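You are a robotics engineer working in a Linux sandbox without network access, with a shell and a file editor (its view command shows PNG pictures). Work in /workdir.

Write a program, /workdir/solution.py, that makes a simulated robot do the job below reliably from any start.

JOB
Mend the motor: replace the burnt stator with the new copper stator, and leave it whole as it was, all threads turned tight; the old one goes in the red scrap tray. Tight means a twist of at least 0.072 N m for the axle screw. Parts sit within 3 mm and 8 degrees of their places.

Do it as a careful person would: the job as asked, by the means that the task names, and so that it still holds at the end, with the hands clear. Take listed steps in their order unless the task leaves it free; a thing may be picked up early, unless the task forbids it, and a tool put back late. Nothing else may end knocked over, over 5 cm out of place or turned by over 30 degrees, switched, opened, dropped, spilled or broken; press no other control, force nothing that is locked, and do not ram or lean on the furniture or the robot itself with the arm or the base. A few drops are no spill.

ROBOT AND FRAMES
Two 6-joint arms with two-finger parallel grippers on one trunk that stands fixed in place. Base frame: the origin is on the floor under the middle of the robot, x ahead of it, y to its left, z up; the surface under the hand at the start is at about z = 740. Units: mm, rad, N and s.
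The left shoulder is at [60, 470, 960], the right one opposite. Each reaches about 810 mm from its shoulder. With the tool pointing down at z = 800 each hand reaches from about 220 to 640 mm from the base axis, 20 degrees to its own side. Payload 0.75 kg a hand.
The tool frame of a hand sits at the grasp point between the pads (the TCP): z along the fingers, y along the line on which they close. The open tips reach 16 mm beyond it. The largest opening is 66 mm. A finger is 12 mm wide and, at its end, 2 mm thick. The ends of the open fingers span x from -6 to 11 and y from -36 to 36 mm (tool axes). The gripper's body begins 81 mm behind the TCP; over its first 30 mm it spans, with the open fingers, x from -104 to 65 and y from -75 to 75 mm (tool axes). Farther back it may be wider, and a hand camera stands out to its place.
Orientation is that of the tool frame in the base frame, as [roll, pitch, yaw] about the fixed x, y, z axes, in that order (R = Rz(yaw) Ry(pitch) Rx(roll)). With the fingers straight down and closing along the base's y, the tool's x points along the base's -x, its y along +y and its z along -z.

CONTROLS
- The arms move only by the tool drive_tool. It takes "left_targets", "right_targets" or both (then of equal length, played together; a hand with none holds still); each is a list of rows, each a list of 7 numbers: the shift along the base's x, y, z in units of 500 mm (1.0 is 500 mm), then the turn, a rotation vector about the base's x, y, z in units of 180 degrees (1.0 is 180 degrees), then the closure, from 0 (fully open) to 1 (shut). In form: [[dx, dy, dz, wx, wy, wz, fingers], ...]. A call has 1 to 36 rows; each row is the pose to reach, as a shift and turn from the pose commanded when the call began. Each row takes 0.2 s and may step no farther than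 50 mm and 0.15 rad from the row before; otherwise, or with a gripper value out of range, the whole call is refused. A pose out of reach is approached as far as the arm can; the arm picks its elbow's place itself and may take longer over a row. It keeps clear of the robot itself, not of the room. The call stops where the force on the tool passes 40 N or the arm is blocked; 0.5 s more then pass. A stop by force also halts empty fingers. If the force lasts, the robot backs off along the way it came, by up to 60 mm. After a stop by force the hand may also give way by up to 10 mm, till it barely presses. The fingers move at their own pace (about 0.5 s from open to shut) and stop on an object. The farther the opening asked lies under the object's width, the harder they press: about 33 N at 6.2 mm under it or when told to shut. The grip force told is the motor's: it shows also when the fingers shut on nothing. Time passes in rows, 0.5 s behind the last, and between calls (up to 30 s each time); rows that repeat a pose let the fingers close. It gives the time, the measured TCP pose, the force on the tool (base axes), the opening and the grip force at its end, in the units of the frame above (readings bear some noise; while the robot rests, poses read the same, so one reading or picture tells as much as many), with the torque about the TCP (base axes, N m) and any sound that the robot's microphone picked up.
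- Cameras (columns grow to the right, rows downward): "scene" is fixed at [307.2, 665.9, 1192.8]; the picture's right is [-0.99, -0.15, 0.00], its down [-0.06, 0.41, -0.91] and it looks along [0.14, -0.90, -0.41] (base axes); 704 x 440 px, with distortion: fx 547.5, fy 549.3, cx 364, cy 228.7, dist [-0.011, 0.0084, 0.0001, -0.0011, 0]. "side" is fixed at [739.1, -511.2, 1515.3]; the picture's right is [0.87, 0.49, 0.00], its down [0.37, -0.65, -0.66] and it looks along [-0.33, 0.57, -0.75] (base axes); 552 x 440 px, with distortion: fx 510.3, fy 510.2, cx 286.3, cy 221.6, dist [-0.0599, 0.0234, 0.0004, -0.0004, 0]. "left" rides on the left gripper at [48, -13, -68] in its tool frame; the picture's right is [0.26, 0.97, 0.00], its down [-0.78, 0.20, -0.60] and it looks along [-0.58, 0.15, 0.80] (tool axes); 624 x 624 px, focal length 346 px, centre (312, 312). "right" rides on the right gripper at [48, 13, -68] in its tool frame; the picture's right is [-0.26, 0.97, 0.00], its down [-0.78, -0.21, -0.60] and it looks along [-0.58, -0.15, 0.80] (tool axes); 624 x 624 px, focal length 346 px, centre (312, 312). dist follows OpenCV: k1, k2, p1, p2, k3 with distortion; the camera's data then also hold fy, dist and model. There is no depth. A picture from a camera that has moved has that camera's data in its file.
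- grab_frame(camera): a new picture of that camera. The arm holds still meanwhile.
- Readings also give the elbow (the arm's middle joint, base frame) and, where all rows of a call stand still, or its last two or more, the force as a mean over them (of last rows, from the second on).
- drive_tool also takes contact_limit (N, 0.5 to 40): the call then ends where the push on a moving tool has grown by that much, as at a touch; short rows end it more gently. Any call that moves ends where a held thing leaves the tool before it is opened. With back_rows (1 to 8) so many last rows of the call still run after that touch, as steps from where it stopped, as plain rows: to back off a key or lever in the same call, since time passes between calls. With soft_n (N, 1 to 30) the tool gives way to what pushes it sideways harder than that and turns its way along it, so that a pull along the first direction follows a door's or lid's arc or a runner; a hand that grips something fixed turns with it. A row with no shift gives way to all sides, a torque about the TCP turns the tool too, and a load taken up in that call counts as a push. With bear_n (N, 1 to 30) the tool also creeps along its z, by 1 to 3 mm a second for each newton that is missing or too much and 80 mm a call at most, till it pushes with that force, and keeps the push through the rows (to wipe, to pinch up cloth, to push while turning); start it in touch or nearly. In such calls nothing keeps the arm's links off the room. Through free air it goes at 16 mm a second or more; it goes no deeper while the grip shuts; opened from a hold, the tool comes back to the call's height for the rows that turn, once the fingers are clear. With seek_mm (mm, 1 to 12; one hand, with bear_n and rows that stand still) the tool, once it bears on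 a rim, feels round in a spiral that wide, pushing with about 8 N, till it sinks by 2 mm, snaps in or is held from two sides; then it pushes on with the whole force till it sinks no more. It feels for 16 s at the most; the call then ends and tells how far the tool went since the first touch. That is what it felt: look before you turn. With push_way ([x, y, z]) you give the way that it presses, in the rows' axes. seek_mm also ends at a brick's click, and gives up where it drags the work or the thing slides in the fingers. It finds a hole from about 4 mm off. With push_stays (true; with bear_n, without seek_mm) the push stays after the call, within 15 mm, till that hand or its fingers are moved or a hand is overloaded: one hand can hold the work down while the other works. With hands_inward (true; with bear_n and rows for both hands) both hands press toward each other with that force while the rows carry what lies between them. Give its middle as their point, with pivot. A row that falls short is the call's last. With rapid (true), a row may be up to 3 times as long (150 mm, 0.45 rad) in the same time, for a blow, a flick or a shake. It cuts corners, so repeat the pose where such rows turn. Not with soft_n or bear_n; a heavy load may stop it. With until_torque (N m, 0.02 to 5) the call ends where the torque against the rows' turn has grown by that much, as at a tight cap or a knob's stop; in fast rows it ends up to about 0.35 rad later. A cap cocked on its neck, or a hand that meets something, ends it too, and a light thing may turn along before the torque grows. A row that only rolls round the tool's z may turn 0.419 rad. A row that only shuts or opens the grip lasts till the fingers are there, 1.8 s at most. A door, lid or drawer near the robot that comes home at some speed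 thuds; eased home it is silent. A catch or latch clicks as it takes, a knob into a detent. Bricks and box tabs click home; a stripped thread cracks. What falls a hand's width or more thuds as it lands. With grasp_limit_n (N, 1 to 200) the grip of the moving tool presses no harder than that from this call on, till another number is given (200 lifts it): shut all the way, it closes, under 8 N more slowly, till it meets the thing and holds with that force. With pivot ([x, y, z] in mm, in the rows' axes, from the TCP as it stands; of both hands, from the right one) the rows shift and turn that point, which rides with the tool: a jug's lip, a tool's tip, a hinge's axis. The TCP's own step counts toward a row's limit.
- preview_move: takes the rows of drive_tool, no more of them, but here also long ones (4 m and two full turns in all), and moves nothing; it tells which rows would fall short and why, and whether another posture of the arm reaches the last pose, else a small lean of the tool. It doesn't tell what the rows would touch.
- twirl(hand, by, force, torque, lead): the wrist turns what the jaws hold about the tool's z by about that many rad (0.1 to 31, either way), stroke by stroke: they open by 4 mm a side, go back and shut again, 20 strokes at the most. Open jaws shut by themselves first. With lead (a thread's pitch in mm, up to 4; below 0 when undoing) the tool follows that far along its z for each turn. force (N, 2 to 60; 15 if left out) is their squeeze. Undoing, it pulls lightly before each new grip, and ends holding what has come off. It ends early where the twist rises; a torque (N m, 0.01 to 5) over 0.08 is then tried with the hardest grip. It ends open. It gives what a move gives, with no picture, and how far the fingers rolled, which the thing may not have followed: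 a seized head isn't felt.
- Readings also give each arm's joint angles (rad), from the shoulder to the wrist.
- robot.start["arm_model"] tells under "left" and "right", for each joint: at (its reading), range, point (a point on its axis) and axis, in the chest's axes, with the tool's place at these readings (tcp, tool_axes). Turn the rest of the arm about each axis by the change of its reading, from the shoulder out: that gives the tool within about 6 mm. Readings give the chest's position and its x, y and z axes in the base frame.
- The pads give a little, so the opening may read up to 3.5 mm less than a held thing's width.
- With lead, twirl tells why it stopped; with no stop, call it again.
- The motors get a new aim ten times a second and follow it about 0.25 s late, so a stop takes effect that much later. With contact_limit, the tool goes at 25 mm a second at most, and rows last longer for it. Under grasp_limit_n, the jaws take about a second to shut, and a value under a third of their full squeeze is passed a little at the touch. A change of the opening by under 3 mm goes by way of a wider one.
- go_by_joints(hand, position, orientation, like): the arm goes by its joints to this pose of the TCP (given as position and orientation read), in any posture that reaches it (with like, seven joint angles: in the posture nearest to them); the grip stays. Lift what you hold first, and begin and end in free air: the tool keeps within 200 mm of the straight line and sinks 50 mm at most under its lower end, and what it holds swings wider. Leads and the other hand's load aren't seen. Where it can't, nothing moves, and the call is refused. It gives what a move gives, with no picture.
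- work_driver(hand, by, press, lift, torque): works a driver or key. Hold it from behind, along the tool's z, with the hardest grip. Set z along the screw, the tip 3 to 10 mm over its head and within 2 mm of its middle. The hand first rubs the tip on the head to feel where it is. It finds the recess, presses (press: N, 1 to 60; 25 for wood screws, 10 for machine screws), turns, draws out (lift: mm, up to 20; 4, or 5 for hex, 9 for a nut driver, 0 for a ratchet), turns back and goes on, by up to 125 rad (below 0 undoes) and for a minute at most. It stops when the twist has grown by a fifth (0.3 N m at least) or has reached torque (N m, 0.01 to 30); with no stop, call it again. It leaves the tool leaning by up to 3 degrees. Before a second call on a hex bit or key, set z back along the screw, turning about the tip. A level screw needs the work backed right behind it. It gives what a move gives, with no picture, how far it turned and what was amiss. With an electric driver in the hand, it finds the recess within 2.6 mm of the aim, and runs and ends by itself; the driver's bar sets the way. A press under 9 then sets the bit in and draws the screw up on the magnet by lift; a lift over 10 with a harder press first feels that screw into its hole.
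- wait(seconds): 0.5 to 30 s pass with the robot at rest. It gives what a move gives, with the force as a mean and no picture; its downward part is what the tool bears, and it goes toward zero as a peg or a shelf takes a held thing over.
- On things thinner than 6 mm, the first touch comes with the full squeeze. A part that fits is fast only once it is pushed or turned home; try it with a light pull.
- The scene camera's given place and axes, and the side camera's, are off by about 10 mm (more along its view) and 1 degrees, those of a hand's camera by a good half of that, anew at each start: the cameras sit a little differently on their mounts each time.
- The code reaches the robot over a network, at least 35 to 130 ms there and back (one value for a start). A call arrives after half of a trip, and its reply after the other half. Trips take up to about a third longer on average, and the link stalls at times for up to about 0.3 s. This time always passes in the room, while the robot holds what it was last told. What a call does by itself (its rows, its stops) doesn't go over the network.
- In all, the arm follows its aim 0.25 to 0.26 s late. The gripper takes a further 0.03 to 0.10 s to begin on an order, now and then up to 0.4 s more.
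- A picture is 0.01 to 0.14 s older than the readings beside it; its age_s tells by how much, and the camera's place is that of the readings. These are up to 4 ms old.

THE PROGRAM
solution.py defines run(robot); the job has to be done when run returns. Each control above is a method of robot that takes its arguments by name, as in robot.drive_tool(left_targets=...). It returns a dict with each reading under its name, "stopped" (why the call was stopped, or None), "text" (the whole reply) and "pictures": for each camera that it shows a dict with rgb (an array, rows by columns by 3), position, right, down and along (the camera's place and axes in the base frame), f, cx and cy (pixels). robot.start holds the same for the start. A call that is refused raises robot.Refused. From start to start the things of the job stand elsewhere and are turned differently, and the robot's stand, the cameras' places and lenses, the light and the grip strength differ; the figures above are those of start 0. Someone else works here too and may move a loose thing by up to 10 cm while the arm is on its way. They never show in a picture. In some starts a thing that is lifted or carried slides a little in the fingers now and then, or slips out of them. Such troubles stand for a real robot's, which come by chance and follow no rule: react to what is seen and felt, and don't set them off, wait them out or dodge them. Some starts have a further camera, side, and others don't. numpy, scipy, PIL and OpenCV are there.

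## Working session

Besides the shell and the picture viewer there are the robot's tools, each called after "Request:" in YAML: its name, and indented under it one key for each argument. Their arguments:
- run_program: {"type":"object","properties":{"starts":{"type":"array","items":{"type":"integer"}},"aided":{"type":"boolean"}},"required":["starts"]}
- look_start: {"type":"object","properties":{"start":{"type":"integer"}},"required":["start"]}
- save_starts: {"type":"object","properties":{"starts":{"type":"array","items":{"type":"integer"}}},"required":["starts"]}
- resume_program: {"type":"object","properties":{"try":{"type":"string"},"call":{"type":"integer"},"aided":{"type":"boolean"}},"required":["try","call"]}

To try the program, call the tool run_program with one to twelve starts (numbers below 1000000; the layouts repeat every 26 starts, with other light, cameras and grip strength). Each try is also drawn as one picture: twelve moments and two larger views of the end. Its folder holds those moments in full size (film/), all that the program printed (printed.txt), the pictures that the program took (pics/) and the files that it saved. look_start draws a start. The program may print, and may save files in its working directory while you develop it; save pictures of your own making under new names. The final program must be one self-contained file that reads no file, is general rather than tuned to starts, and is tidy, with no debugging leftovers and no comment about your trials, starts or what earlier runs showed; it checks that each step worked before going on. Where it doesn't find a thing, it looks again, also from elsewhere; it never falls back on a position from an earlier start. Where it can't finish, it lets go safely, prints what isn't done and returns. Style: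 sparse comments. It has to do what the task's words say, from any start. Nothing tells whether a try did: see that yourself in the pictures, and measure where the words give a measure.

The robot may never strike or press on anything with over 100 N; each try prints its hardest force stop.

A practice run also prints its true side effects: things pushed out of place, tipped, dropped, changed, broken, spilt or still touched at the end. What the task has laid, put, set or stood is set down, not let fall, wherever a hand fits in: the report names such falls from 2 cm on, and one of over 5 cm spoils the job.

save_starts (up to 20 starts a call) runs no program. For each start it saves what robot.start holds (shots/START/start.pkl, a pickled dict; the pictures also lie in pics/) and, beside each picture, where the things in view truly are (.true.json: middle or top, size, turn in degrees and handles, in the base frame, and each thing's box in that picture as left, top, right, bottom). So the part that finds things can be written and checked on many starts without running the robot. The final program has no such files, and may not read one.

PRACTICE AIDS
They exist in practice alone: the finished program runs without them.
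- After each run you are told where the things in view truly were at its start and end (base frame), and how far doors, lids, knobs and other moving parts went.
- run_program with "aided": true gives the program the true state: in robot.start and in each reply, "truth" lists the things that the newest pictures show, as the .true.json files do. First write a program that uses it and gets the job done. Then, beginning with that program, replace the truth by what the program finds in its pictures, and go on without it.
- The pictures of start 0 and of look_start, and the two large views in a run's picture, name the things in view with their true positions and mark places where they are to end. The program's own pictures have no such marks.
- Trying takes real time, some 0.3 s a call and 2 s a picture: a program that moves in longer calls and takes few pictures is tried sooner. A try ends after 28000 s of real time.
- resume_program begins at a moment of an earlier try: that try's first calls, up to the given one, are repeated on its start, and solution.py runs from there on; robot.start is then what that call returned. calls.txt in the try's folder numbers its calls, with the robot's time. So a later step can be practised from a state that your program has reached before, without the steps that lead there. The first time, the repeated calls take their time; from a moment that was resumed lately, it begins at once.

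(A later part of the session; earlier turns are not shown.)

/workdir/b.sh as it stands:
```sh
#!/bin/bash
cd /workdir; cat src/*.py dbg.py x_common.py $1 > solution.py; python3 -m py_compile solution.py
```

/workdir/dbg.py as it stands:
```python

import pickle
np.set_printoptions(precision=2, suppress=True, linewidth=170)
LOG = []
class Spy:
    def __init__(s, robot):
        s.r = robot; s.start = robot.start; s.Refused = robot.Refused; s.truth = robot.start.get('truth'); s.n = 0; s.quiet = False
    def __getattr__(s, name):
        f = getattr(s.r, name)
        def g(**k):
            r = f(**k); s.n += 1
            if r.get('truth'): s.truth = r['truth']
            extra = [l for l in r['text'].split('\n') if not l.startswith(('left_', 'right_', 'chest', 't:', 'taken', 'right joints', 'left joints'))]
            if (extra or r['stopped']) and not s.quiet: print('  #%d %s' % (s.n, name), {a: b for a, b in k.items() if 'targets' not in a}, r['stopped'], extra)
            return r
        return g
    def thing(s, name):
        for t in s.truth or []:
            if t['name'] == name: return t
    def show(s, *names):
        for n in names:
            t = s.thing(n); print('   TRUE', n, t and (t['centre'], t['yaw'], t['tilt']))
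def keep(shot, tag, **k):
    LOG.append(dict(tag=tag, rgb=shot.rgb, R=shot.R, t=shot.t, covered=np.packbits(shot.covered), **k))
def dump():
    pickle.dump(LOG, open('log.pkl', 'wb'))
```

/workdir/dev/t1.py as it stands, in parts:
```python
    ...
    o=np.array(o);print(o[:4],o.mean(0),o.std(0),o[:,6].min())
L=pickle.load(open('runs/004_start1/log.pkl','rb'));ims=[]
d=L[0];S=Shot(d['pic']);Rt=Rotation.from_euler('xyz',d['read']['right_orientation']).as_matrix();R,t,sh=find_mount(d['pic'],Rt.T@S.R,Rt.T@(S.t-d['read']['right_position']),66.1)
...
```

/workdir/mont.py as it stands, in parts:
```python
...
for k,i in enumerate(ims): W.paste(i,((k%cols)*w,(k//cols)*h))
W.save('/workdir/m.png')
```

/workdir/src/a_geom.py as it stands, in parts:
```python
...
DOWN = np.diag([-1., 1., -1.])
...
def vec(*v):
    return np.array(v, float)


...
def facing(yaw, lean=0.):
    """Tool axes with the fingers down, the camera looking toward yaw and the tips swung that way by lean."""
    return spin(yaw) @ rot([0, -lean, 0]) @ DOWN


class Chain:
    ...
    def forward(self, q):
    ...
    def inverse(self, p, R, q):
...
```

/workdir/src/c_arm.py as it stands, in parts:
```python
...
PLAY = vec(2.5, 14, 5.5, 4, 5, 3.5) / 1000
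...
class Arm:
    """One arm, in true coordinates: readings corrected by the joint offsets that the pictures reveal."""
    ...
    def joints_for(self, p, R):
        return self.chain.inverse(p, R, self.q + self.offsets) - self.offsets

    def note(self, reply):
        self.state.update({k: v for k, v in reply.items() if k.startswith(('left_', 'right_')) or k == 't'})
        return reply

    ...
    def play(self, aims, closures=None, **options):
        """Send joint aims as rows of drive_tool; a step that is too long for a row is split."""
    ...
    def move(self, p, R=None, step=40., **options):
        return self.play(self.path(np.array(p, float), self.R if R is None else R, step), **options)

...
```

Request:
run_program:
  starts: [1]
  aided: true

```text
start 1: the program ran to its end; ended at 98 s after 37 calls; force stops 0; side effects: lm washer is still touched; lm screw is still touched; picture: runs/007_start1/film.png
truly, at the start (base frame, mm): copper stator middle [356.0, -189.0, 749.0], turned 160.0 degrees; ball bearing middle [465.0, -150.0, 798.0], turned -90.0 degrees; rotor bell middle [465.0, -150.0, 792.0], turned -90.0 degrees; brass cup washer middle [465.0, -150.0, 812.0], turned -90.0 degrees; axle screw middle [465.0, -150.0, 811.0], turned -90.0 degrees; burnt stator middle [465.0, -150.0, 784.0], turned -90.0 degrees; scrap top [340.0, 75.0, 744.0], turned -105.0 degrees; yellow screwdriver middle [381.0, -322.0, 824.0], turned -113.0 degrees; red scrap tray middle [340.0, 75.0, 756.0], turned -105.0 degrees; screwdriver holder middle [389.0, -303.0, 768.0], turned -113.0 degrees; stator holder middle [480.0, 65.0, 749.0], turned -90.0 degrees; motor leaflet middle [764.0, -214.0, 873.0], turned -79.0 degrees
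truly, at the end (base frame, mm): copper stator middle [356.0, -189.0, 749.0], turned 160.0 degrees; ball bearing middle [465.0, -150.0, 798.0], turned -90.0 degrees; rotor bell middle [465.0, -150.0, 792.0], turned -90.0 degrees; brass cup washer middle [465.0, -151.0, 812.0], turned -93.0 degrees; axle screw middle [465.0, -150.0, 811.0], turned 77.0 degrees; burnt stator middle [465.0, -150.0, 784.0], turned -90.0 degrees; scrap top [340.0, 75.0, 744.0], turned -105.0 degrees; yellow screwdriver middle [381.0, -322.0, 824.0], turned -113.0 degrees; screwdriver holder middle [389.0, -303.0, 768.0], turned -113.0 degrees; stator holder middle [480.0, 65.0, 749.0], turned -90.0 degrees; red scrap tray middle [340.0, 75.0, 756.0], turned -105.0 degrees; motor leaflet middle [764.0, -214.0, 873.0], turned -79.0 degrees
81 88 [ 0.67 -0.23 -0.64] [-0.05 -0.14  0.  ] tcp [ 0.22 -1.5  85.51] F [-6.1, -4.3, -0.5]
settle 7 [-0.82  1.15 -0.99] [0.19 0.25 0.19]
check ready 0.79 84 [ 0.49 -0.07 -0.92] [-0.02 -0.17  0.02] tcp [ 1.99 -1.31 85.28] F [-0.6, -0.9, -2.1]
7.9 32.9
check shut 0.78 80 [ 0.76 -0.03 -0.92] [-0.04 -0.21 -0.11] tcp [ 2.02 -0.24 85.68] F [0.2, 0.2, -0.2]
   TRUE axle screw ([465.0, -150.0, 811.0], -90.0, 0)
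  #30 twirl {'hand': 'right', 'by': -12, 'force': 30, 'lead': -0.8} the grip shut on nothing ['fingers rolled: -3.351', 'strokes: 4', 'stopped: the grip shut on nothing']
[-3.43 -0.85 82.6 ] 10.6 71.9 [0.66, 0.693, 0.0, 1.288, 0.017, 1.169, -3.065]
check tw 0.76 79 [ 0.79  0.17 -0.04] [ 0.18 -0.01 -0.13] tcp [-4.21 -1.02 82.63] F [1.0, 1.2, 2.7]
   TRUE axle screw ([465.0, -150.0, 811.0], 75.0, 0)
   TRUE brass cup washer ([466.0, -151.0, 812.0], -94.0, 3)
   TRUE rotor bell ([465.0, -150.0, 792.0], -91.0, 1)
  #32 twirl {'hand': 'right', 'by': -12, 'force': 30, 'lead': -0.8} the jaws are shut, and hold nothing ['fingers rolled: 0.0', 'strokes: 0', 'stopped: the jaws are shut, and hold nothing']
[-3.43 -0.85 82.7 ] 10.6 74.1 [0.66, 0.693, 0.0, 1.288, 0.017, 1.169, -3.065]
check tw 0.79 82 [0.78 0.07 0.14] [ 0.05 -0.05 -0.3 ] tcp [-4.21 -0.91 82.55] F [1.7, 0.4, 1.4]
   TRUE axle screw ([465.0, -150.0, 811.0], 76.0, 0)
   TRUE brass cup washer ([466.0, -151.0, 812.0], -95.0, 3)
   TRUE rotor bell ([465.0, -150.0, 792.0], -91.0, 1)
  #34 twirl {'hand': 'right', 'by': -12, 'force': 30, 'lead': -0.8} the jaws are shut, and hold nothing ['fingers rolled: 0.0', 'strokes: 0', 'stopped: the jaws are shut, and hold nothing']
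[-3.33 -0.85 82.7 ] 10.6 76.3 [0.66, 0.693, 0.0, 1.288, 0.017, 1.168, -3.065]
check tw 0.76 79 [ 0.67  0.23 -0.22] [0.32 0.08 0.09] tcp [-3.99 -1.08 82.91] F [0.8, -0.3, 2.3]
   TRUE axle screw ([465.0, -150.0, 811.0], 76.0, 0)
   TRUE brass cup washer ([466.0, -151.0, 812.0], -95.0, 3)
   TRUE rotor bell ([465.0, -150.0, 792.0], -91.0, 1)
  #36 twirl {'hand': 'right', 'by': -12, 'force': 30, 'lead': -0.8} the grip shut on nothing ['fingers rolled: 0.0', 'strokes: 0', 'stopped: the grip shut on nothing']
[-5.21 -0.3  82.71] 11.1 98.0 [0.665, 0.691, 0.0, 1.29, 0.014, 1.173, -2.714]
check tw 0.89 107 [ 0.08  0.29 -0.86] [ 0.37  0.05 -0.22] tcp [-5.3  -0.59 83.56] F [-1.4, -0.6, 0.7]
   TRUE axle screw ([465.0, -150.0, 811.0], 77.0, 0)
   TRUE brass cup washer ([465.0, -151.0, 812.0], -93.0, 3)
   TRUE rotor bell ([465.0, -150.0, 792.0], -90.0, 1)
```

```bash
cd /workdir; d=$(ls -d runs/* | tail -1); echo $d; head -40 $d/printed.txt | cut -c1-300
```

```text
runs/007_start1
True True
view 1.0 130 [-7.03 -3.58 -2.24] [ 0.71  2.43 -3.17]
    [ 475.02 -157.07  750.33] [ 0.    0.22 -0.31 -2.24 -1.22 -0.07]
view 1.0 119 [-0.09 -0.64  0.54] [0.32 0.08 0.08]
    [ 473.98 -156.6   751.24] [-0.01  0.04 -0.18 -2.2  -1.25 -1.44]
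view 0.9253731343283582 124 [ 0.1  -0.2   0.04] [-0.33 -0.01 -0.04]
    [ 473.38 -154.8   751.58] [-0.    0.03 -0.21 -2.   -1.31 -2.38]
view 0.8955223880597015 120 [ 0.3  -0.    0.23] [ 0.12 -0.47  0.42]
    [ 473.34 -154.79  750.98] [ 0.    0.16 -0.31 -1.98 -1.26 -2.28]
settle 1 [ 0.28 -0.09 -0.23] [ 0.08 -0.02 -0.05]
check above 0.82 108 [ 0.57 -0.18 -0.44] [-0.   -0.17 -0.07] tcp [-0.85  0.27 95.66] F [-7.6, -6.0, 0.1]
settle 1 [-0.03 -0.06 -0.66] [0.02 0.03 0.11]
check above 0.77 85 [ 0.57 -0.27 -0.79] [-0.04 -0.19 -0.  ] tcp [ 1.52  0.15 90.02] F [-3.8, -2.2, 1.9]
  #17 drive_tool {'contact_limit': 4} stopped in row 4 (right hand): the force on the tool changed by as much as was asked; the commanded pose now lies on the row's line, as far along as the tool got ["stopped in row 4 (right hand): the force on the tool changed by as much as was asked; the commande
check touch 0.81 88 [ 0.67 -0.23 -0.64] [-0.05 -0.14  0.  ] tcp [ 0.22 -1.5  85.51] F [-6.1, -4.3, -0.5]
settle 7 [-0.82  1.15 -0.99] [0.19 0.25 0.19]
check ready 0.79 84 [ 0.49 -0.07 -0.92] [-0.02 -0.17  0.02] tcp [ 1.99 -1.31 85.28] F [-0.6, -0.9, -2.1]
7.9 32.9
check shut 0.78 80 [ 0.76 -0.03 -0.92] [-0.04 -0.21 -0.11] tcp [ 2.02 -0.24 85.68] F [0.2, 0.2, -0.2]
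   TRUE axle screw ([465.0, -150.0, 811.0], -90.0, 0)
  #30 twirl {'hand': 'right', 'by': -12, 'force': 30, 'lead': -0.8} the grip shut on nothing ['fingers rolled: -3.351', 'strokes: 4', 'stopped: the grip shut on nothing']
[-3.43 -0.85 82.6 ] 10.6 71.9 [0.66, 0.693, 0.0, 1.288, 0.017, 1.169, -3.065]
check tw 0.76 79 [ 0.79  0.17 -0.04] [ 0.18 -0.01 -0.13] tcp [-4.21 -1.02 82.63] F [1.0, 1.2, 2.7]
   TRUE axle screw ([465.0, -150.0, 811.0], 75.0, 0)
   TRUE brass cup washer ([466.0, -151.0, 812.0], -94.0, 3)
   TRUE rotor bell ([465.0, -150.0, 792.0], -91.0, 1)
  #32 twirl {'hand': 'right', 'by': -12, 'force': 30, 'lead': -0.8} the jaws are shut, and hold nothing ['fingers rolled: 0.0', 'strokes: 0', 'stopped: the jaws are shut, and hold nothing']
[-3.43 -0.85 82.7 ] 10.6 74.1 [0.66, 0.693, 0.0, 1.288, 0.017, 1.169, -3.065]
check tw 0.79 82 [0.78 0.07 0.14] [ 0.05 -0.05 -0.3 ] tcp [-4.21 -0.91 82.55] F [1.7, 0.4, 1.4]
   TRUE axle screw ([465.0, -150.0, 811.0], 76.0, 0)
   TRUE brass cup washer ([466.0, -151.0, 812.0], -95.0, 3)
   TRUE rotor bell ([465.0, -150.0, 792.0], -91.0, 1)
  #34 twirl {'hand': 'right', 'by': -12, 'force': 30, 'lead': -0.8} the jaws are shut, and hold nothing ['fingers rolled: 0.0', 'strokes: 0', 'stopped: the jaws are shut, and hold nothing']
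[-3.33 -0.85 82.7 ] 10.6 76.3 [0.66, 0.693, 0.0, 1.288, 0.017, 1.168, -3.065]
check tw 0.76 79 [ 0.67  0.23 -0.22] [0.32 0.08 0.09] tcp [-3.99 -1.08 82.91] F [0.8, -0.3, 2.3]
   TRUE axle screw ([465.0, -150.0, 811.0], 76.0, 0)
   TRUE brass cup washer ([466.0, -151.0, 812.0], -95.0, 3)
   TRUE rotor bell ([465.0, -150.0, 792.0], -91.0, 1)
  #36 twirl {'hand': 'right', 'by': -12, 'force': 30, 'lead': -0.8} the grip shut on nothing ['fingers rolled: 0.0', 'strokes: 0', 'stopped: the grip shut on nothing']
[-5.21 -0.3  82.71] 11.1 98.0 [0.665, 0.691, 0.0, 1.29, 0.014, 1.173, -2.714]
```

```bash
cd /workdir; cat > dev/sheet.py <<'E'
import sys,pickle,glob,numpy as np,cv2
# sheet.py run cols scale x0,y0,x1,y1 indices...
run=sys.argv[1]; run=sorted(glob.glob('/workdir/runs/*'))[-1] if run=='-' else glob.glob('/workdir/runs/'+run+'*')[0]
L=pickle.load(open(run+'/log.pkl','rb'));cols=int(sys.argv[2]);sc=float(sys.argv[3]);x0,y0,x1,y1=map(int,sys.argv[4].split(','))
idx=[]
for a in sys.argv[5:]:
    if a.lstrip('-').isdigit(): idx.append(int(a))
    elif ':' in a: idx+=list(range(len(L)))[slice(*[int(v) if v else None for v in a.split(':')])]
    else: idx+=[i for i,d in enumerate(L) if a in d['tag']]
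ims=[]
for i in idx or range(len(L)):
    rgb=L[i]['rgb'] if 'rgb' in L[i] else cv2.imdecode(L[i]['png'],1)
    im=(255*(rgb[y0:y1,x0:x1]/255.)**.65).astype(np.uint8);im=cv2.resize(im,None,fx=sc,fy=sc,interpolation=cv2.INTER_CUBIC if sc>1 else cv2.INTER_AREA)
    for u in L[i].get('marks',[]): cv2.circle(im,tuple(np.round((u-[x0,y0]+.5)*sc-.5).astype(int).tolist()),1 if sc>=2 else 0,(255,0,0),-1)
    cv2.putText(im,'%d %s'%(i,L[i]['tag']),(3,14),0,.5,(255,255,0),1);ims.append(im)
while len(ims)%cols: ims.append(ims[0]*0)
cv2.imwrite('/workdir/m.png',np.vstack([np.hstack(ims[i:i+cols]) for i in range(0,len(ims),cols)])[...,::-1])
E
python3 dev/sheet.py - 3 2 210,150,410,310 1 2 3 4 5 8
```

```text
(no output)
```

View /workdir/m.png

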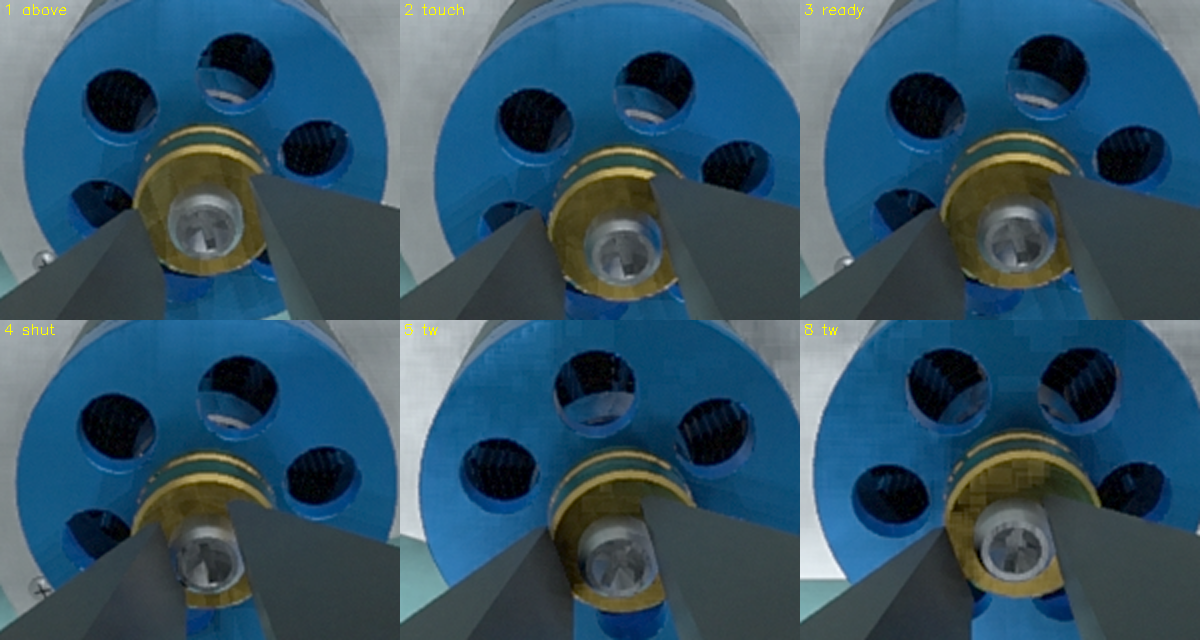

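```bash
cd /workdir; cat >> dbg.py <<'E'
import builtins, time
_f = open('out.txt', 'w')
def print(*a, **k):
    builtins.print(*a, **k, file=_f, flush=True)
E
cat > e6.py <<'E'
def run(robot):
    robot = Spy(robot); state = {k: v for k, v in robot.start.items() if k.startswith(('left_', 'right_'))}
    a, l = Arm(robot, 'right', state), Arm(robot, 'left', state)
    l.move([330, 330, 1000], facing(0))
    rng = np.random.default_rng(0); D = []
    c = vec(505, -120, 880)
    a.move(c + [0, 0, 60], DOWN); a.move(c, DOWN)
    J = a.chain.forward(a.q)[2]
    for mode in ('app', 'appslow', 'dither', 'dither2'):
        for i in range(12):
            p = c + rng.uniform(-2, 2, 3); q = a.joints_for(p, DOWN)
            up = a.joints_for(p + [0, 0, 14], DOWN) - q; sg = np.sign(up); sg[[0, 3, 5]] = 1
            up[[0, 3, 5]] = [.006, .012, .012]
            if mode == 'app': aims = [q + up + sg * PLAY] * 3 + [q + up * s - sg * PLAY for s in (.66, .33, 0)]
            if mode == 'appslow': aims = [q + up + sg * PLAY] * 3 + [q + up * s - sg * PLAY for s in (.7, .5, .35, .22, .12, .05, 0)]
            if mode == 'dither': aims = [q + sg * PLAY * s * (-1) ** k for k, s in enumerate(np.linspace(2.6, .6, 11))] + [q]
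            if mode == 'dither2': aims = [q + sg * PLAY * s * (-1) ** k for k, s in enumerate(np.linspace(2.2, .8, 6)) for _ in (0, 1)] + [q]
            a.play(aims); e = a.q - q; ep = a.p - p
            D.append((mode, e, ep))
        E = np.array([np.r_[d[1] * 1000, d[2]] for d in D if d[0] == mode]); print(mode, '\n', E.round(1), '\n', E.mean(0), E.std(0))
    p0 = a.p; a.note(robot.wait(seconds=5)); print('creep', a.p - p0)
E
./b.sh e6.py
```

```text
(no output)
```

Request:
run_program:
  starts: [5,14]

```text
start 5: the program ran to its end; ended at 144 s after 52 calls; force stops 0; side effects: none; picture: runs/008_start5/film.png
truly, at the start (base frame, mm): copper stator middle [475.0, -102.0, 759.0], turned -109.0 degrees; ball bearing middle [515.0, -100.0, 798.0], turned -90.0 degrees; rotor bell middle [515.0, -100.0, 792.0], turned -90.0 degrees; brass cup washer middle [515.0, -100.0, 812.0], turned -90.0 degrees; axle screw middle [515.0, -100.0, 811.0], turned -90.0 degrees; burnt stator middle [515.0, -100.0, 784.0], turned -90.0 degrees; scrap top [381.0, 55.0, 744.0], turned -81.0 degrees; yellow screwdriver middle [440.0, -221.0, 824.0], turned -54.0 degrees; screwdriver holder middle [428.0, -205.0, 768.0], turned -54.0 degrees; red scrap tray middle [381.0, 55.0, 756.0], turned -81.0 degrees; stator holder middle [530.0, 115.0, 749.0], turned -90.0 degrees
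truly, at the end (base frame, mm): copper stator middle [475.0, -102.0, 759.0], turned -109.0 degrees; ball bearing middle [515.0, -100.0, 798.0], turned -90.0 degrees; rotor bell middle [515.0, -100.0, 792.0], turned -90.0 degrees; brass cup washer middle [515.0, -100.0, 812.0], turned -90.0 degrees; axle screw middle [515.0, -100.0, 811.0], turned -90.0 degrees; burnt stator middle [515.0, -100.0, 784.0], turned -90.0 degrees; scrap top [381.0, 55.0, 744.0], turned -81.0 degrees; yellow screwdriver middle [440.0, -221.0, 824.0], turned -54.0 degrees; screwdriver holder middle [428.0, -205.0, 768.0], turned -54.0 degrees; red scrap tray middle [381.0, 55.0, 756.0], turned -81.0 degrees; motor leaflet middle [747.0, -31.0, 873.0], turned -108.0 degrees; stator holder middle [530.0, 115.0, 749.0], turned -90.0 degrees

start 14: the program ran to its end; ended at 142 s after 52 calls; force stops 0; side effects: none; picture: runs/008_start14/film.png
truly, at the start (base frame, mm): copper stator middle [483.0, 187.0, 749.0], turned 150.0 degrees; ball bearing middle [465.0, -100.0, 798.0], turned -90.0 degrees; rotor bell middle [465.0, -100.0, 792.0], turned -90.0 degrees; brass cup washer middle [465.0, -100.0, 812.0], turned -90.0 degrees; axle screw middle [465.0, -100.0, 811.0], turned -90.0 degrees; burnt stator middle [465.0, -100.0, 784.0], turned -90.0 degrees; scrap top [358.0, 172.0, 744.0], turned -95.0 degrees; yellow screwdriver middle [392.0, -376.0, 824.0], turned -82.0 degrees; red scrap tray middle [358.0, 172.0, 756.0], turned -95.0 degrees; screwdriver holder middle [389.0, -356.0, 768.0], turned -82.0 degrees; stator holder middle [480.0, 115.0, 749.0], turned -90.0 degrees; motor leaflet middle [666.0, -51.0, 873.0], turned -94.0 degrees
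truly, at the end (base frame, mm): copper stator middle [483.0, 187.0, 749.0], turned 150.0 degrees; ball bearing middle [465.0, -100.0, 798.0], turned -90.0 degrees; rotor bell middle [465.0, -100.0, 792.0], turned -90.0 degrees; brass cup washer middle [465.0, -100.0, 812.0], turned -90.0 degrees; axle screw middle [465.0, -100.0, 811.0], turned -90.0 degrees; burnt stator middle [465.0, -100.0, 784.0], turned -90.0 degrees; scrap top [358.0, 172.0, 744.0], turned -95.0 degrees; motor leaflet middle [666.0, -51.0, 873.0], turned -94.0 degrees; stator holder middle [480.0, 115.0, 749.0], turned -90.0 degrees; yellow screwdriver middle [392.0, -376.0, 824.0], turned -82.0 degrees; screwdriver holder middle [389.0, -356.0, 768.0], turned -82.0 degrees; red scrap tray middle [358.0, 172.0, 756.0], turned -95.0 degrees
```

```bash
cd /workdir; cat runs/008_start5/out.txt; grep -A1 ']]' runs/008_start14/out.txt | grep -v ']]'
```

```text
app 
 [[ -1.3  -2.8  31.7   0.2 -22.8  -5.   -1.6  -2.2  -7.9]
 [ -1.7  -6.8  33.8   1.9 -22.1  -0.4  -1.9  -2.3  -6.3]
 [ -1.8  -2.   24.4   0.3 -16.3  -1.3  -1.1  -2.1  -6.2]
 [ -4.    0.7  17.2   3.1 -11.4  -3.9  -0.3  -2.4  -5.5]
 [ -0.7  -4.7  29.7   1.8 -20.1  -2.5  -1.9  -1.5  -6.2]
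 [  0.2   4.5  17.8  -2.4 -11.5   0.8  -1.5  -1.7  -7.9]
 [ -1.2   4.8  17.1   4.3 -13.9  -1.4  -1.4  -0.9  -7.8]
 [ -0.7   2.4  21.8   0.7 -15.9  -2.4  -1.5  -1.5  -7.9]
 [ -2.1   6.9  10.3   2.7  -7.9  -4.   -0.7  -1.3  -7. ]
 [ -1.   -2.8  27.4   3.1 -18.1  -2.9  -1.9  -1.4  -6.6]
 [ -3.5  -4.1  37.5   3.3 -23.3  -5.5  -2.2  -3.4  -8.8]
 [  1.4  -3.   29.4  -0.5 -19.6  -2.2  -2.5  -1.1  -7. ]] 
 [ -1.37  -0.57  24.86   1.53 -16.91  -2.54  -1.54  -1.81  -7.09] [1.39 4.16 7.78 1.85 4.76 1.78 0.58 0.65 0.93]
appslow 
 [[  0.6  -2.   24.7   0.3 -16.6  -3.1  -1.9  -1.1  -6.2]
 [ -1.4  -0.7  28.8  -2.1 -20.1  -1.8  -1.3  -2.6  -8.2]
 [ -2.1   1.4  20.7   3.9 -16.2  -4.1  -1.1  -1.4  -7. ]
 [  0.8  -2.3  34.9  -2.5 -21.8  -0.5  -2.8  -2.2  -9.1]
 [ -0.9   1.8  21.6   0.7 -15.   -2.6  -1.4  -1.6  -7.4]
 [ -1.2  -2.   29.8   4.3 -19.7  -3.3  -2.4  -1.6  -7.7]
 [ -4.2   3.   21.    5.5 -14.2  -4.3  -1.   -2.4  -7.9]
 [ -2.5  -2.1  26.1   4.3 -16.   -4.6  -1.8  -2.1  -6.6]
 [ -1.1  -1.9  33.4  -1.2 -25.5  -4.6  -1.5  -2.3  -8.9]
 [ -0.6   4.2  20.6  -0.6 -11.6  -2.2  -1.9  -2.1  -8.5]
 [ -0.8  -2.3  36.2  -2.5 -28.    1.1  -1.5  -2.4  -9.5]
 [ -2.   -2.6  27.    4.3 -16.4  -2.9  -2.   -1.9  -6.6]] 
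 [ -1.28  -0.46  27.07   1.2  -18.43  -2.74  -1.72  -1.97  -7.8 ] [1.28 2.28 5.39 2.94 4.58 1.65 0.49 0.45 1.01]
dither 
 [[  0.3   6.9  16.5   1.2 -12.8  -0.5  -1.7  -0.8  -8.8]
 [ -0.    0.6  31.    1.2 -21.1  -0.8  -2.5  -1.7  -9.6]
 [ -1.   -0.9  28.5   1.5 -20.   -2.8  -1.8  -1.7  -8. ]
 [  1.3  -4.5  33.2   3.2 -17.2  -3.7  -3.9  -1.3  -7.3]
 [  0.1  -5.5  18.9   1.9  -8.5   0.3  -2.   -1.   -2.5]
 [ -0.7   2.3  20.8   1.6 -10.4  -0.3  -2.2  -1.9  -7.5]
 [  1.1  -4.4  23.4   1.4 -16.2  -0.7  -1.9  -0.4  -4.5]
 [  0.4   5.6  24.    3.5 -14.5  -1.5  -3.   -1.1 -10.3]
 [  0.6   0.7  26.4   2.  -17.2  -1.2  -2.6  -1.1  -8.3]
 [  1.6   3.8  23.7   0.7 -19.2  -0.1  -2.2  -0.4  -9.2]
 [ -1.8   4.   28.8   1.6 -20.1  -3.6  -1.9  -2.4 -10.9]
 [ -0.5   1.4  37.1   1.9 -22.2   0.8  -3.5  -2.6 -11.8]] 
 [  0.11   0.85  26.01   1.79 -16.61  -1.18  -2.42  -1.37  -8.23] [0.95 3.87 5.77 0.77 4.13 1.4  0.67 0.67 2.5 ]
dither2 
 [[  3.5  -3.8  37.    1.6 -20.4  -2.3  -4.8  -0.8  -8.9]
 [  0.4   3.5  21.8   1.6 -11.2   3.7  -2.8  -1.6  -8.5]
 [ -0.5   4.3  28.5   0.9 -19.5   3.   -2.3  -2.  -10.9]
 [  2.3   7.3  25.5  -0.8 -16.7   2.7  -3.3  -1.2 -11.7]
 [ -1.1   0.8  29.    0.7 -15.   -0.8  -2.7  -2.7  -9.1]
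 [  1.2  -8.   37.2   1.5 -21.5   1.4  -3.5  -1.5  -6.6]
 [  0.7  -4.7  37.4   0.7 -18.    4.1  -4.1  -2.5  -8.5]
 [ -1.5   0.3  37.1   0.7 -22.7  -1.   -2.9  -3.1 -11.2]
 [ -2.1  -1.6  29.5   3.  -14.9  -4.1  -2.5  -2.7  -7.9]
 [ -0.7  -2.1  25.5   0.4 -12.3  -2.4  -2.4  -2.3  -6.4]
 [  4.2  -3.1  40.2   2.5 -20.    2.2  -5.7  -0.9 -10.2]
 [ -2.6  -2.4  27.4   2.7 -15.7  -3.5  -1.8  -2.6  -6.8]] 
 [  0.31  -0.79  31.34   1.28 -17.33   0.25  -3.23  -1.99  -8.88] [2.07 4.08 5.83 1.05 3.48 2.81 1.09 0.75 1.74]
creep [0.2 0.2 0.3]
 [ -2.98   1.28  21.34   4.67 -13.87  -4.23  -1.31  -1.99  -7.08] [1.09 2.92 4.5  1.66 3.87 2.86 0.46 0.45 0.67]
--
 [ -2.34   2.44  20.7    4.4  -13.22  -3.54  -1.58  -1.81  -7.54] [0.63 2.79 6.05 1.53 5.55 1.57 0.3  0.3  1.22]
--
 [ -1.44   0.33  23.98   3.88 -14.52  -1.59  -2.05  -1.66  -7.33] [0.72 1.3  2.84 1.12 3.37 0.78 0.5  0.37 1.06]
--
 [ -0.71   1.47  23.55   3.64 -12.61  -1.83  -2.61  -1.64  -7.84] [0.98 2.63 4.1  1.14 2.51 2.27 0.74 0.54 1.6 ]
```

```bash
cd /workdir; cat > e7.py <<'E'
def run(robot):
    robot = Spy(robot); state = {k: v for k, v in robot.start.items() if k.startswith(('left_', 'right_'))}
    a, l = Arm(robot, 'right', state), Arm(robot, 'left', state)
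    print(robot.preview_move(right_targets=[[0, 0, -.1, 0, 0, 0, 0]])['text'])
    l.move([330, 330, 1000], facing(0))
    def rep(tag): print(tag, 'e', (1000 * (a.aim - a.q)).round(1), 'dp', a.p - a.chain.forward(a.aim)[0], 'p', a.p, state['t'])
    def rolls():
        for j6 in (2.8, 0, -2.8, 0, 2.8, -2.8, .6):
            q = a.aim.copy(); n = int(abs(j6 - q[5]) / .41) + 1; p0, R0, _ = a.chain.forward(q)
            rows = []
            for i in range(1, n + 1):
                w = R0[:, 2] * (j6 - q[5]) * i / n
                rows.append([0, 0, 0, *map(float, w / np.pi), 0.])
            try: a.note(robot.drive_tool(right_targets=rows)); a.aim = np.r_[q[:5], j6]
            except robot.Refused as e: print('refused', e); a.play([np.r_[q[:5], q[5] + (j6 - q[5]) * s] for s in (.5,)]); a.play([np.r_[q[:5], j6]])
            rep('roll %.1f' % j6)
    c = vec(465, -150, 880)
    a.move(c + [0, 0, 60], DOWN); a.move(c, DOWN); rep('plain')
    rolls()
    for d in ([0, 0, 40], [0, 0, 0]):
        r = a.note(robot.go_by_joints(hand='right', position=list(map(float, c + d)), orientation=[np.pi, 0, np.pi])); a.aim = a.chain.inverse(c + d, DOWN, a.q); rep('gbj')
    a.play([a.aim] * 2); rep('hold')
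    for d in ([0, 0, 20], [0, 0, 0], [20, 20, 0], [0, 0, 0], [-20, 20, 0], [0, 0, 0], [20, -20, 0], [0, 0, 0]):
        a.play([a.chain.inverse(c + d, DOWN, a.q)]); rep(str(d))
    rolls()
E
./b.sh e7.py
```

```text
(no output)
```

Request:
run_program:
  starts: [1]

```text
start 1: the program ran to its end; ended at 45 s after 29 calls; force stops 0; side effects: none; picture: runs/009_start1/film.png
truly, at the start (base frame, mm): copper stator middle [356.0, -189.0, 749.0], turned 160.0 degrees; ball bearing middle [465.0, -150.0, 798.0], turned -90.0 degrees; rotor bell middle [465.0, -150.0, 792.0], turned -90.0 degrees; brass cup washer middle [465.0, -150.0, 812.0], turned -90.0 degrees; axle screw middle [465.0, -150.0, 811.0], turned -90.0 degrees; burnt stator middle [465.0, -150.0, 784.0], turned -90.0 degrees; scrap top [340.0, 75.0, 744.0], turned -105.0 degrees; yellow screwdriver middle [381.0, -322.0, 824.0], turned -113.0 degrees; red scrap tray middle [340.0, 75.0, 756.0], turned -105.0 degrees; screwdriver holder middle [389.0, -303.0, 768.0], turned -113.0 degrees; stator holder middle [480.0, 65.0, 749.0], turned -90.0 degrees; motor leaflet middle [764.0, -214.0, 873.0], turned -79.0 degrees
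truly, at the end (base frame, mm): copper stator middle [356.0, -189.0, 749.0], turned 160.0 degrees; ball bearing middle [465.0, -150.0, 798.0], turned -90.0 degrees; rotor bell middle [465.0, -150.0, 792.0], turned -90.0 degrees; brass cup washer middle [465.0, -150.0, 812.0], turned -90.0 degrees; axle screw middle [465.0, -150.0, 811.0], turned -90.0 degrees; burnt stator middle [465.0, -150.0, 784.0], turned -90.0 degrees; scrap top [340.0, 75.0, 744.0], turned -105.0 degrees; yellow screwdriver middle [381.0, -322.0, 824.0], turned -113.0 degrees; screwdriver holder middle [389.0, -303.0, 768.0], turned -113.0 degrees; stator holder middle [480.0, 65.0, 749.0], turned -90.0 degrees; red scrap tray middle [340.0, 75.0, 756.0], turned -105.0 degrees; motor leaflet middle [764.0, -214.0, 873.0], turned -79.0 degrees
```

```bash
cd /workdir; cut -c1-330 runs/009_start1/out.txt
```

```text
  #1 preview_move {} None ['every row is in reach']
every row is in reach
plain e [-2.3  6.9  0.8  9.2 -2.6  1.6] dp [ 0.55 -0.29  3.78] p [ 466.7 -152.4  881. ] 4.9
roll 2.8 e [ -3.7 -15.3  26.6  14.1 -41.3  -0.8] dp [-1.09 -1.83 -0.12] p [ 465.  -153.9  877.1] 6.7
roll 0.0 e [  2.3 -15.9  -4.1  -6.6   0.7   6.3] dp [-1.97 -1.41 -9.32] p [ 464.2 -153.5  867.9] 8.7
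roll -2.8 e [  3.2 -17.1  29.7  -1.7 -46.9  -5.5] dp [-1.11 -2.46 -0.12] p [ 465.  -154.5  877.1] 10.7
roll 0.0 e [  4.7 -17.7  -3.5  -9.4  -3.3  14.3] dp [ -2.17  -2.41 -10.02] p [ 464.  -154.5  867.2] 12.7
roll 2.8 e [ -2.9 -17.7  20.5  10.9 -35.9  -0.3] dp [-1.89 -2.23 -3.12] p [ 464.2 -154.3  874.1] 14.8
roll -2.8 e [  2.9 -16.4  27.5   1.  -44.2  -4.4] dp [-0.91 -2.76 -0.42] p [ 465.2 -154.8  876.8] 18.2
roll 0.6 e [  2.1 -17.5   2.   -2.9  -6.5   8.3] dp [-1.45 -1.79 -8.42] p [ 464.7 -153.9  868.8] 20.6
gbj e [  2.8 -34.2 -16.6  -3.6   6.5   2.4] dp [ -3.3  -3.5 -22.4] p [ 461.7 -153.5  897.6] 21.4
gbj e [ 2.1 -6.2  0.6 -1.9 -5.7  1.1] dp [-0.7 -1.5 -3. ] p [ 464.3 -151.5  877. ] 22.4
hold e [ 2.1 -6.7 -0.1 -1.9 -4.4  1.1] dp [-0.7 -1.5 -3.5] p [ 464.3 -151.5  876.5] 23.4
[0, 0, 20] e [  2.6 -26.8 -19.6  -3.1   9.3   2.1] dp [ -3.8  -3.9 -19.4] p [ 461.2 -153.9  880.6] 24.2
[0, 0, 0] e [ 1.9 -5.3 -5.8 -1.9 -0.2  0.9] dp [-1.3 -1.8 -4.4] p [ 463.7 -151.8  875.6] 24.9
[20, 20, 0] e [  2.3  -0.6 -27.9  -2.   12.2   2.4] dp [-3.3 -3.7 -8.5] p [ 481.7 -133.7  871.5] 25.7
[0, 0, 0] e [ -3.4 -33.4  -4.4  -3.3   0.7  -1.5] dp [ -4.7  -0.7 -18.4] p [ 460.3 -150.7  861.6] 26.5
[-20, 20, 0] e [ -3.1 -33.7  -5.2  -2.1  -0.6   3.5] dp [ -4.8  -1.6 -18.7] p [ 440.2 -131.6  861.3] 27.3
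[0, 0, 0] e [  3.1 -24.9 -21.3  -1.8   7.9  -4.6] dp [ -4.6  -5.2 -18.8] p [ 460.4 -155.2  861.2] 28.1
[20, -20, 0] e [  4.8 -10.1 -21.2  -2.8   7.5  -2.8] dp [ -3.3  -4.7 -11.3] p [ 481.7 -174.7  868.7] 28.9
[0, 0, 0] e [ -1.2 -25.   -3.7  -2.3  -2.6   5.3] dp [ -3.6  -1.5 -13.9] p [ 461.4 -151.5  866.1] 29.7
roll 2.8 e [ -1.1 -24.   -8.7   0.1   3.2   5.6] dp [ -3.44  -2.05 -14.8 ] p [ 461.5 -152.   865.2] 31.5
roll 0.0 e [  1.3 -25.   -6.6  -3.6  -2.6  -7.7] dp [ -3.62  -2.82 -14.7 ] p [ 461.4 -152.8  865.3] 33.5
roll -2.8 e [ -2.  -24.4  -6.3   3.7  -3.   -5.8] dp [ -3.76  -2.57 -14.3 ] p [ 461.2 -152.5  865.7] 35.6
roll 0.0 e [ -1.3 -22.2  -5.7   0.1  -7.3   6.7] dp [ -4.32  -2.62 -13.  ] p [ 460.7 -152.6  867. ] 37.5
roll 2.8 e [  1.2 -22.  -10.4  -2.6   7.3   6.7] dp [ -2.64  -2.25 -14.3 ] p [ 462.3 -152.2  865.7] 39.5
roll -2.8 e [ -2.7 -21.  -10.9   6.3   7.9  -7.4] dp [ -2.76  -1.97 -13.9 ] p [ 462.2 -151.9  866.1] 42.9
roll 0.6 e [  0.1 -22.8  -3.3  -4.5  -8.4  10.6] dp [ -4.1  -2.2 -12.6] p [ 460.9 -152.2  867.4] 45.3
```

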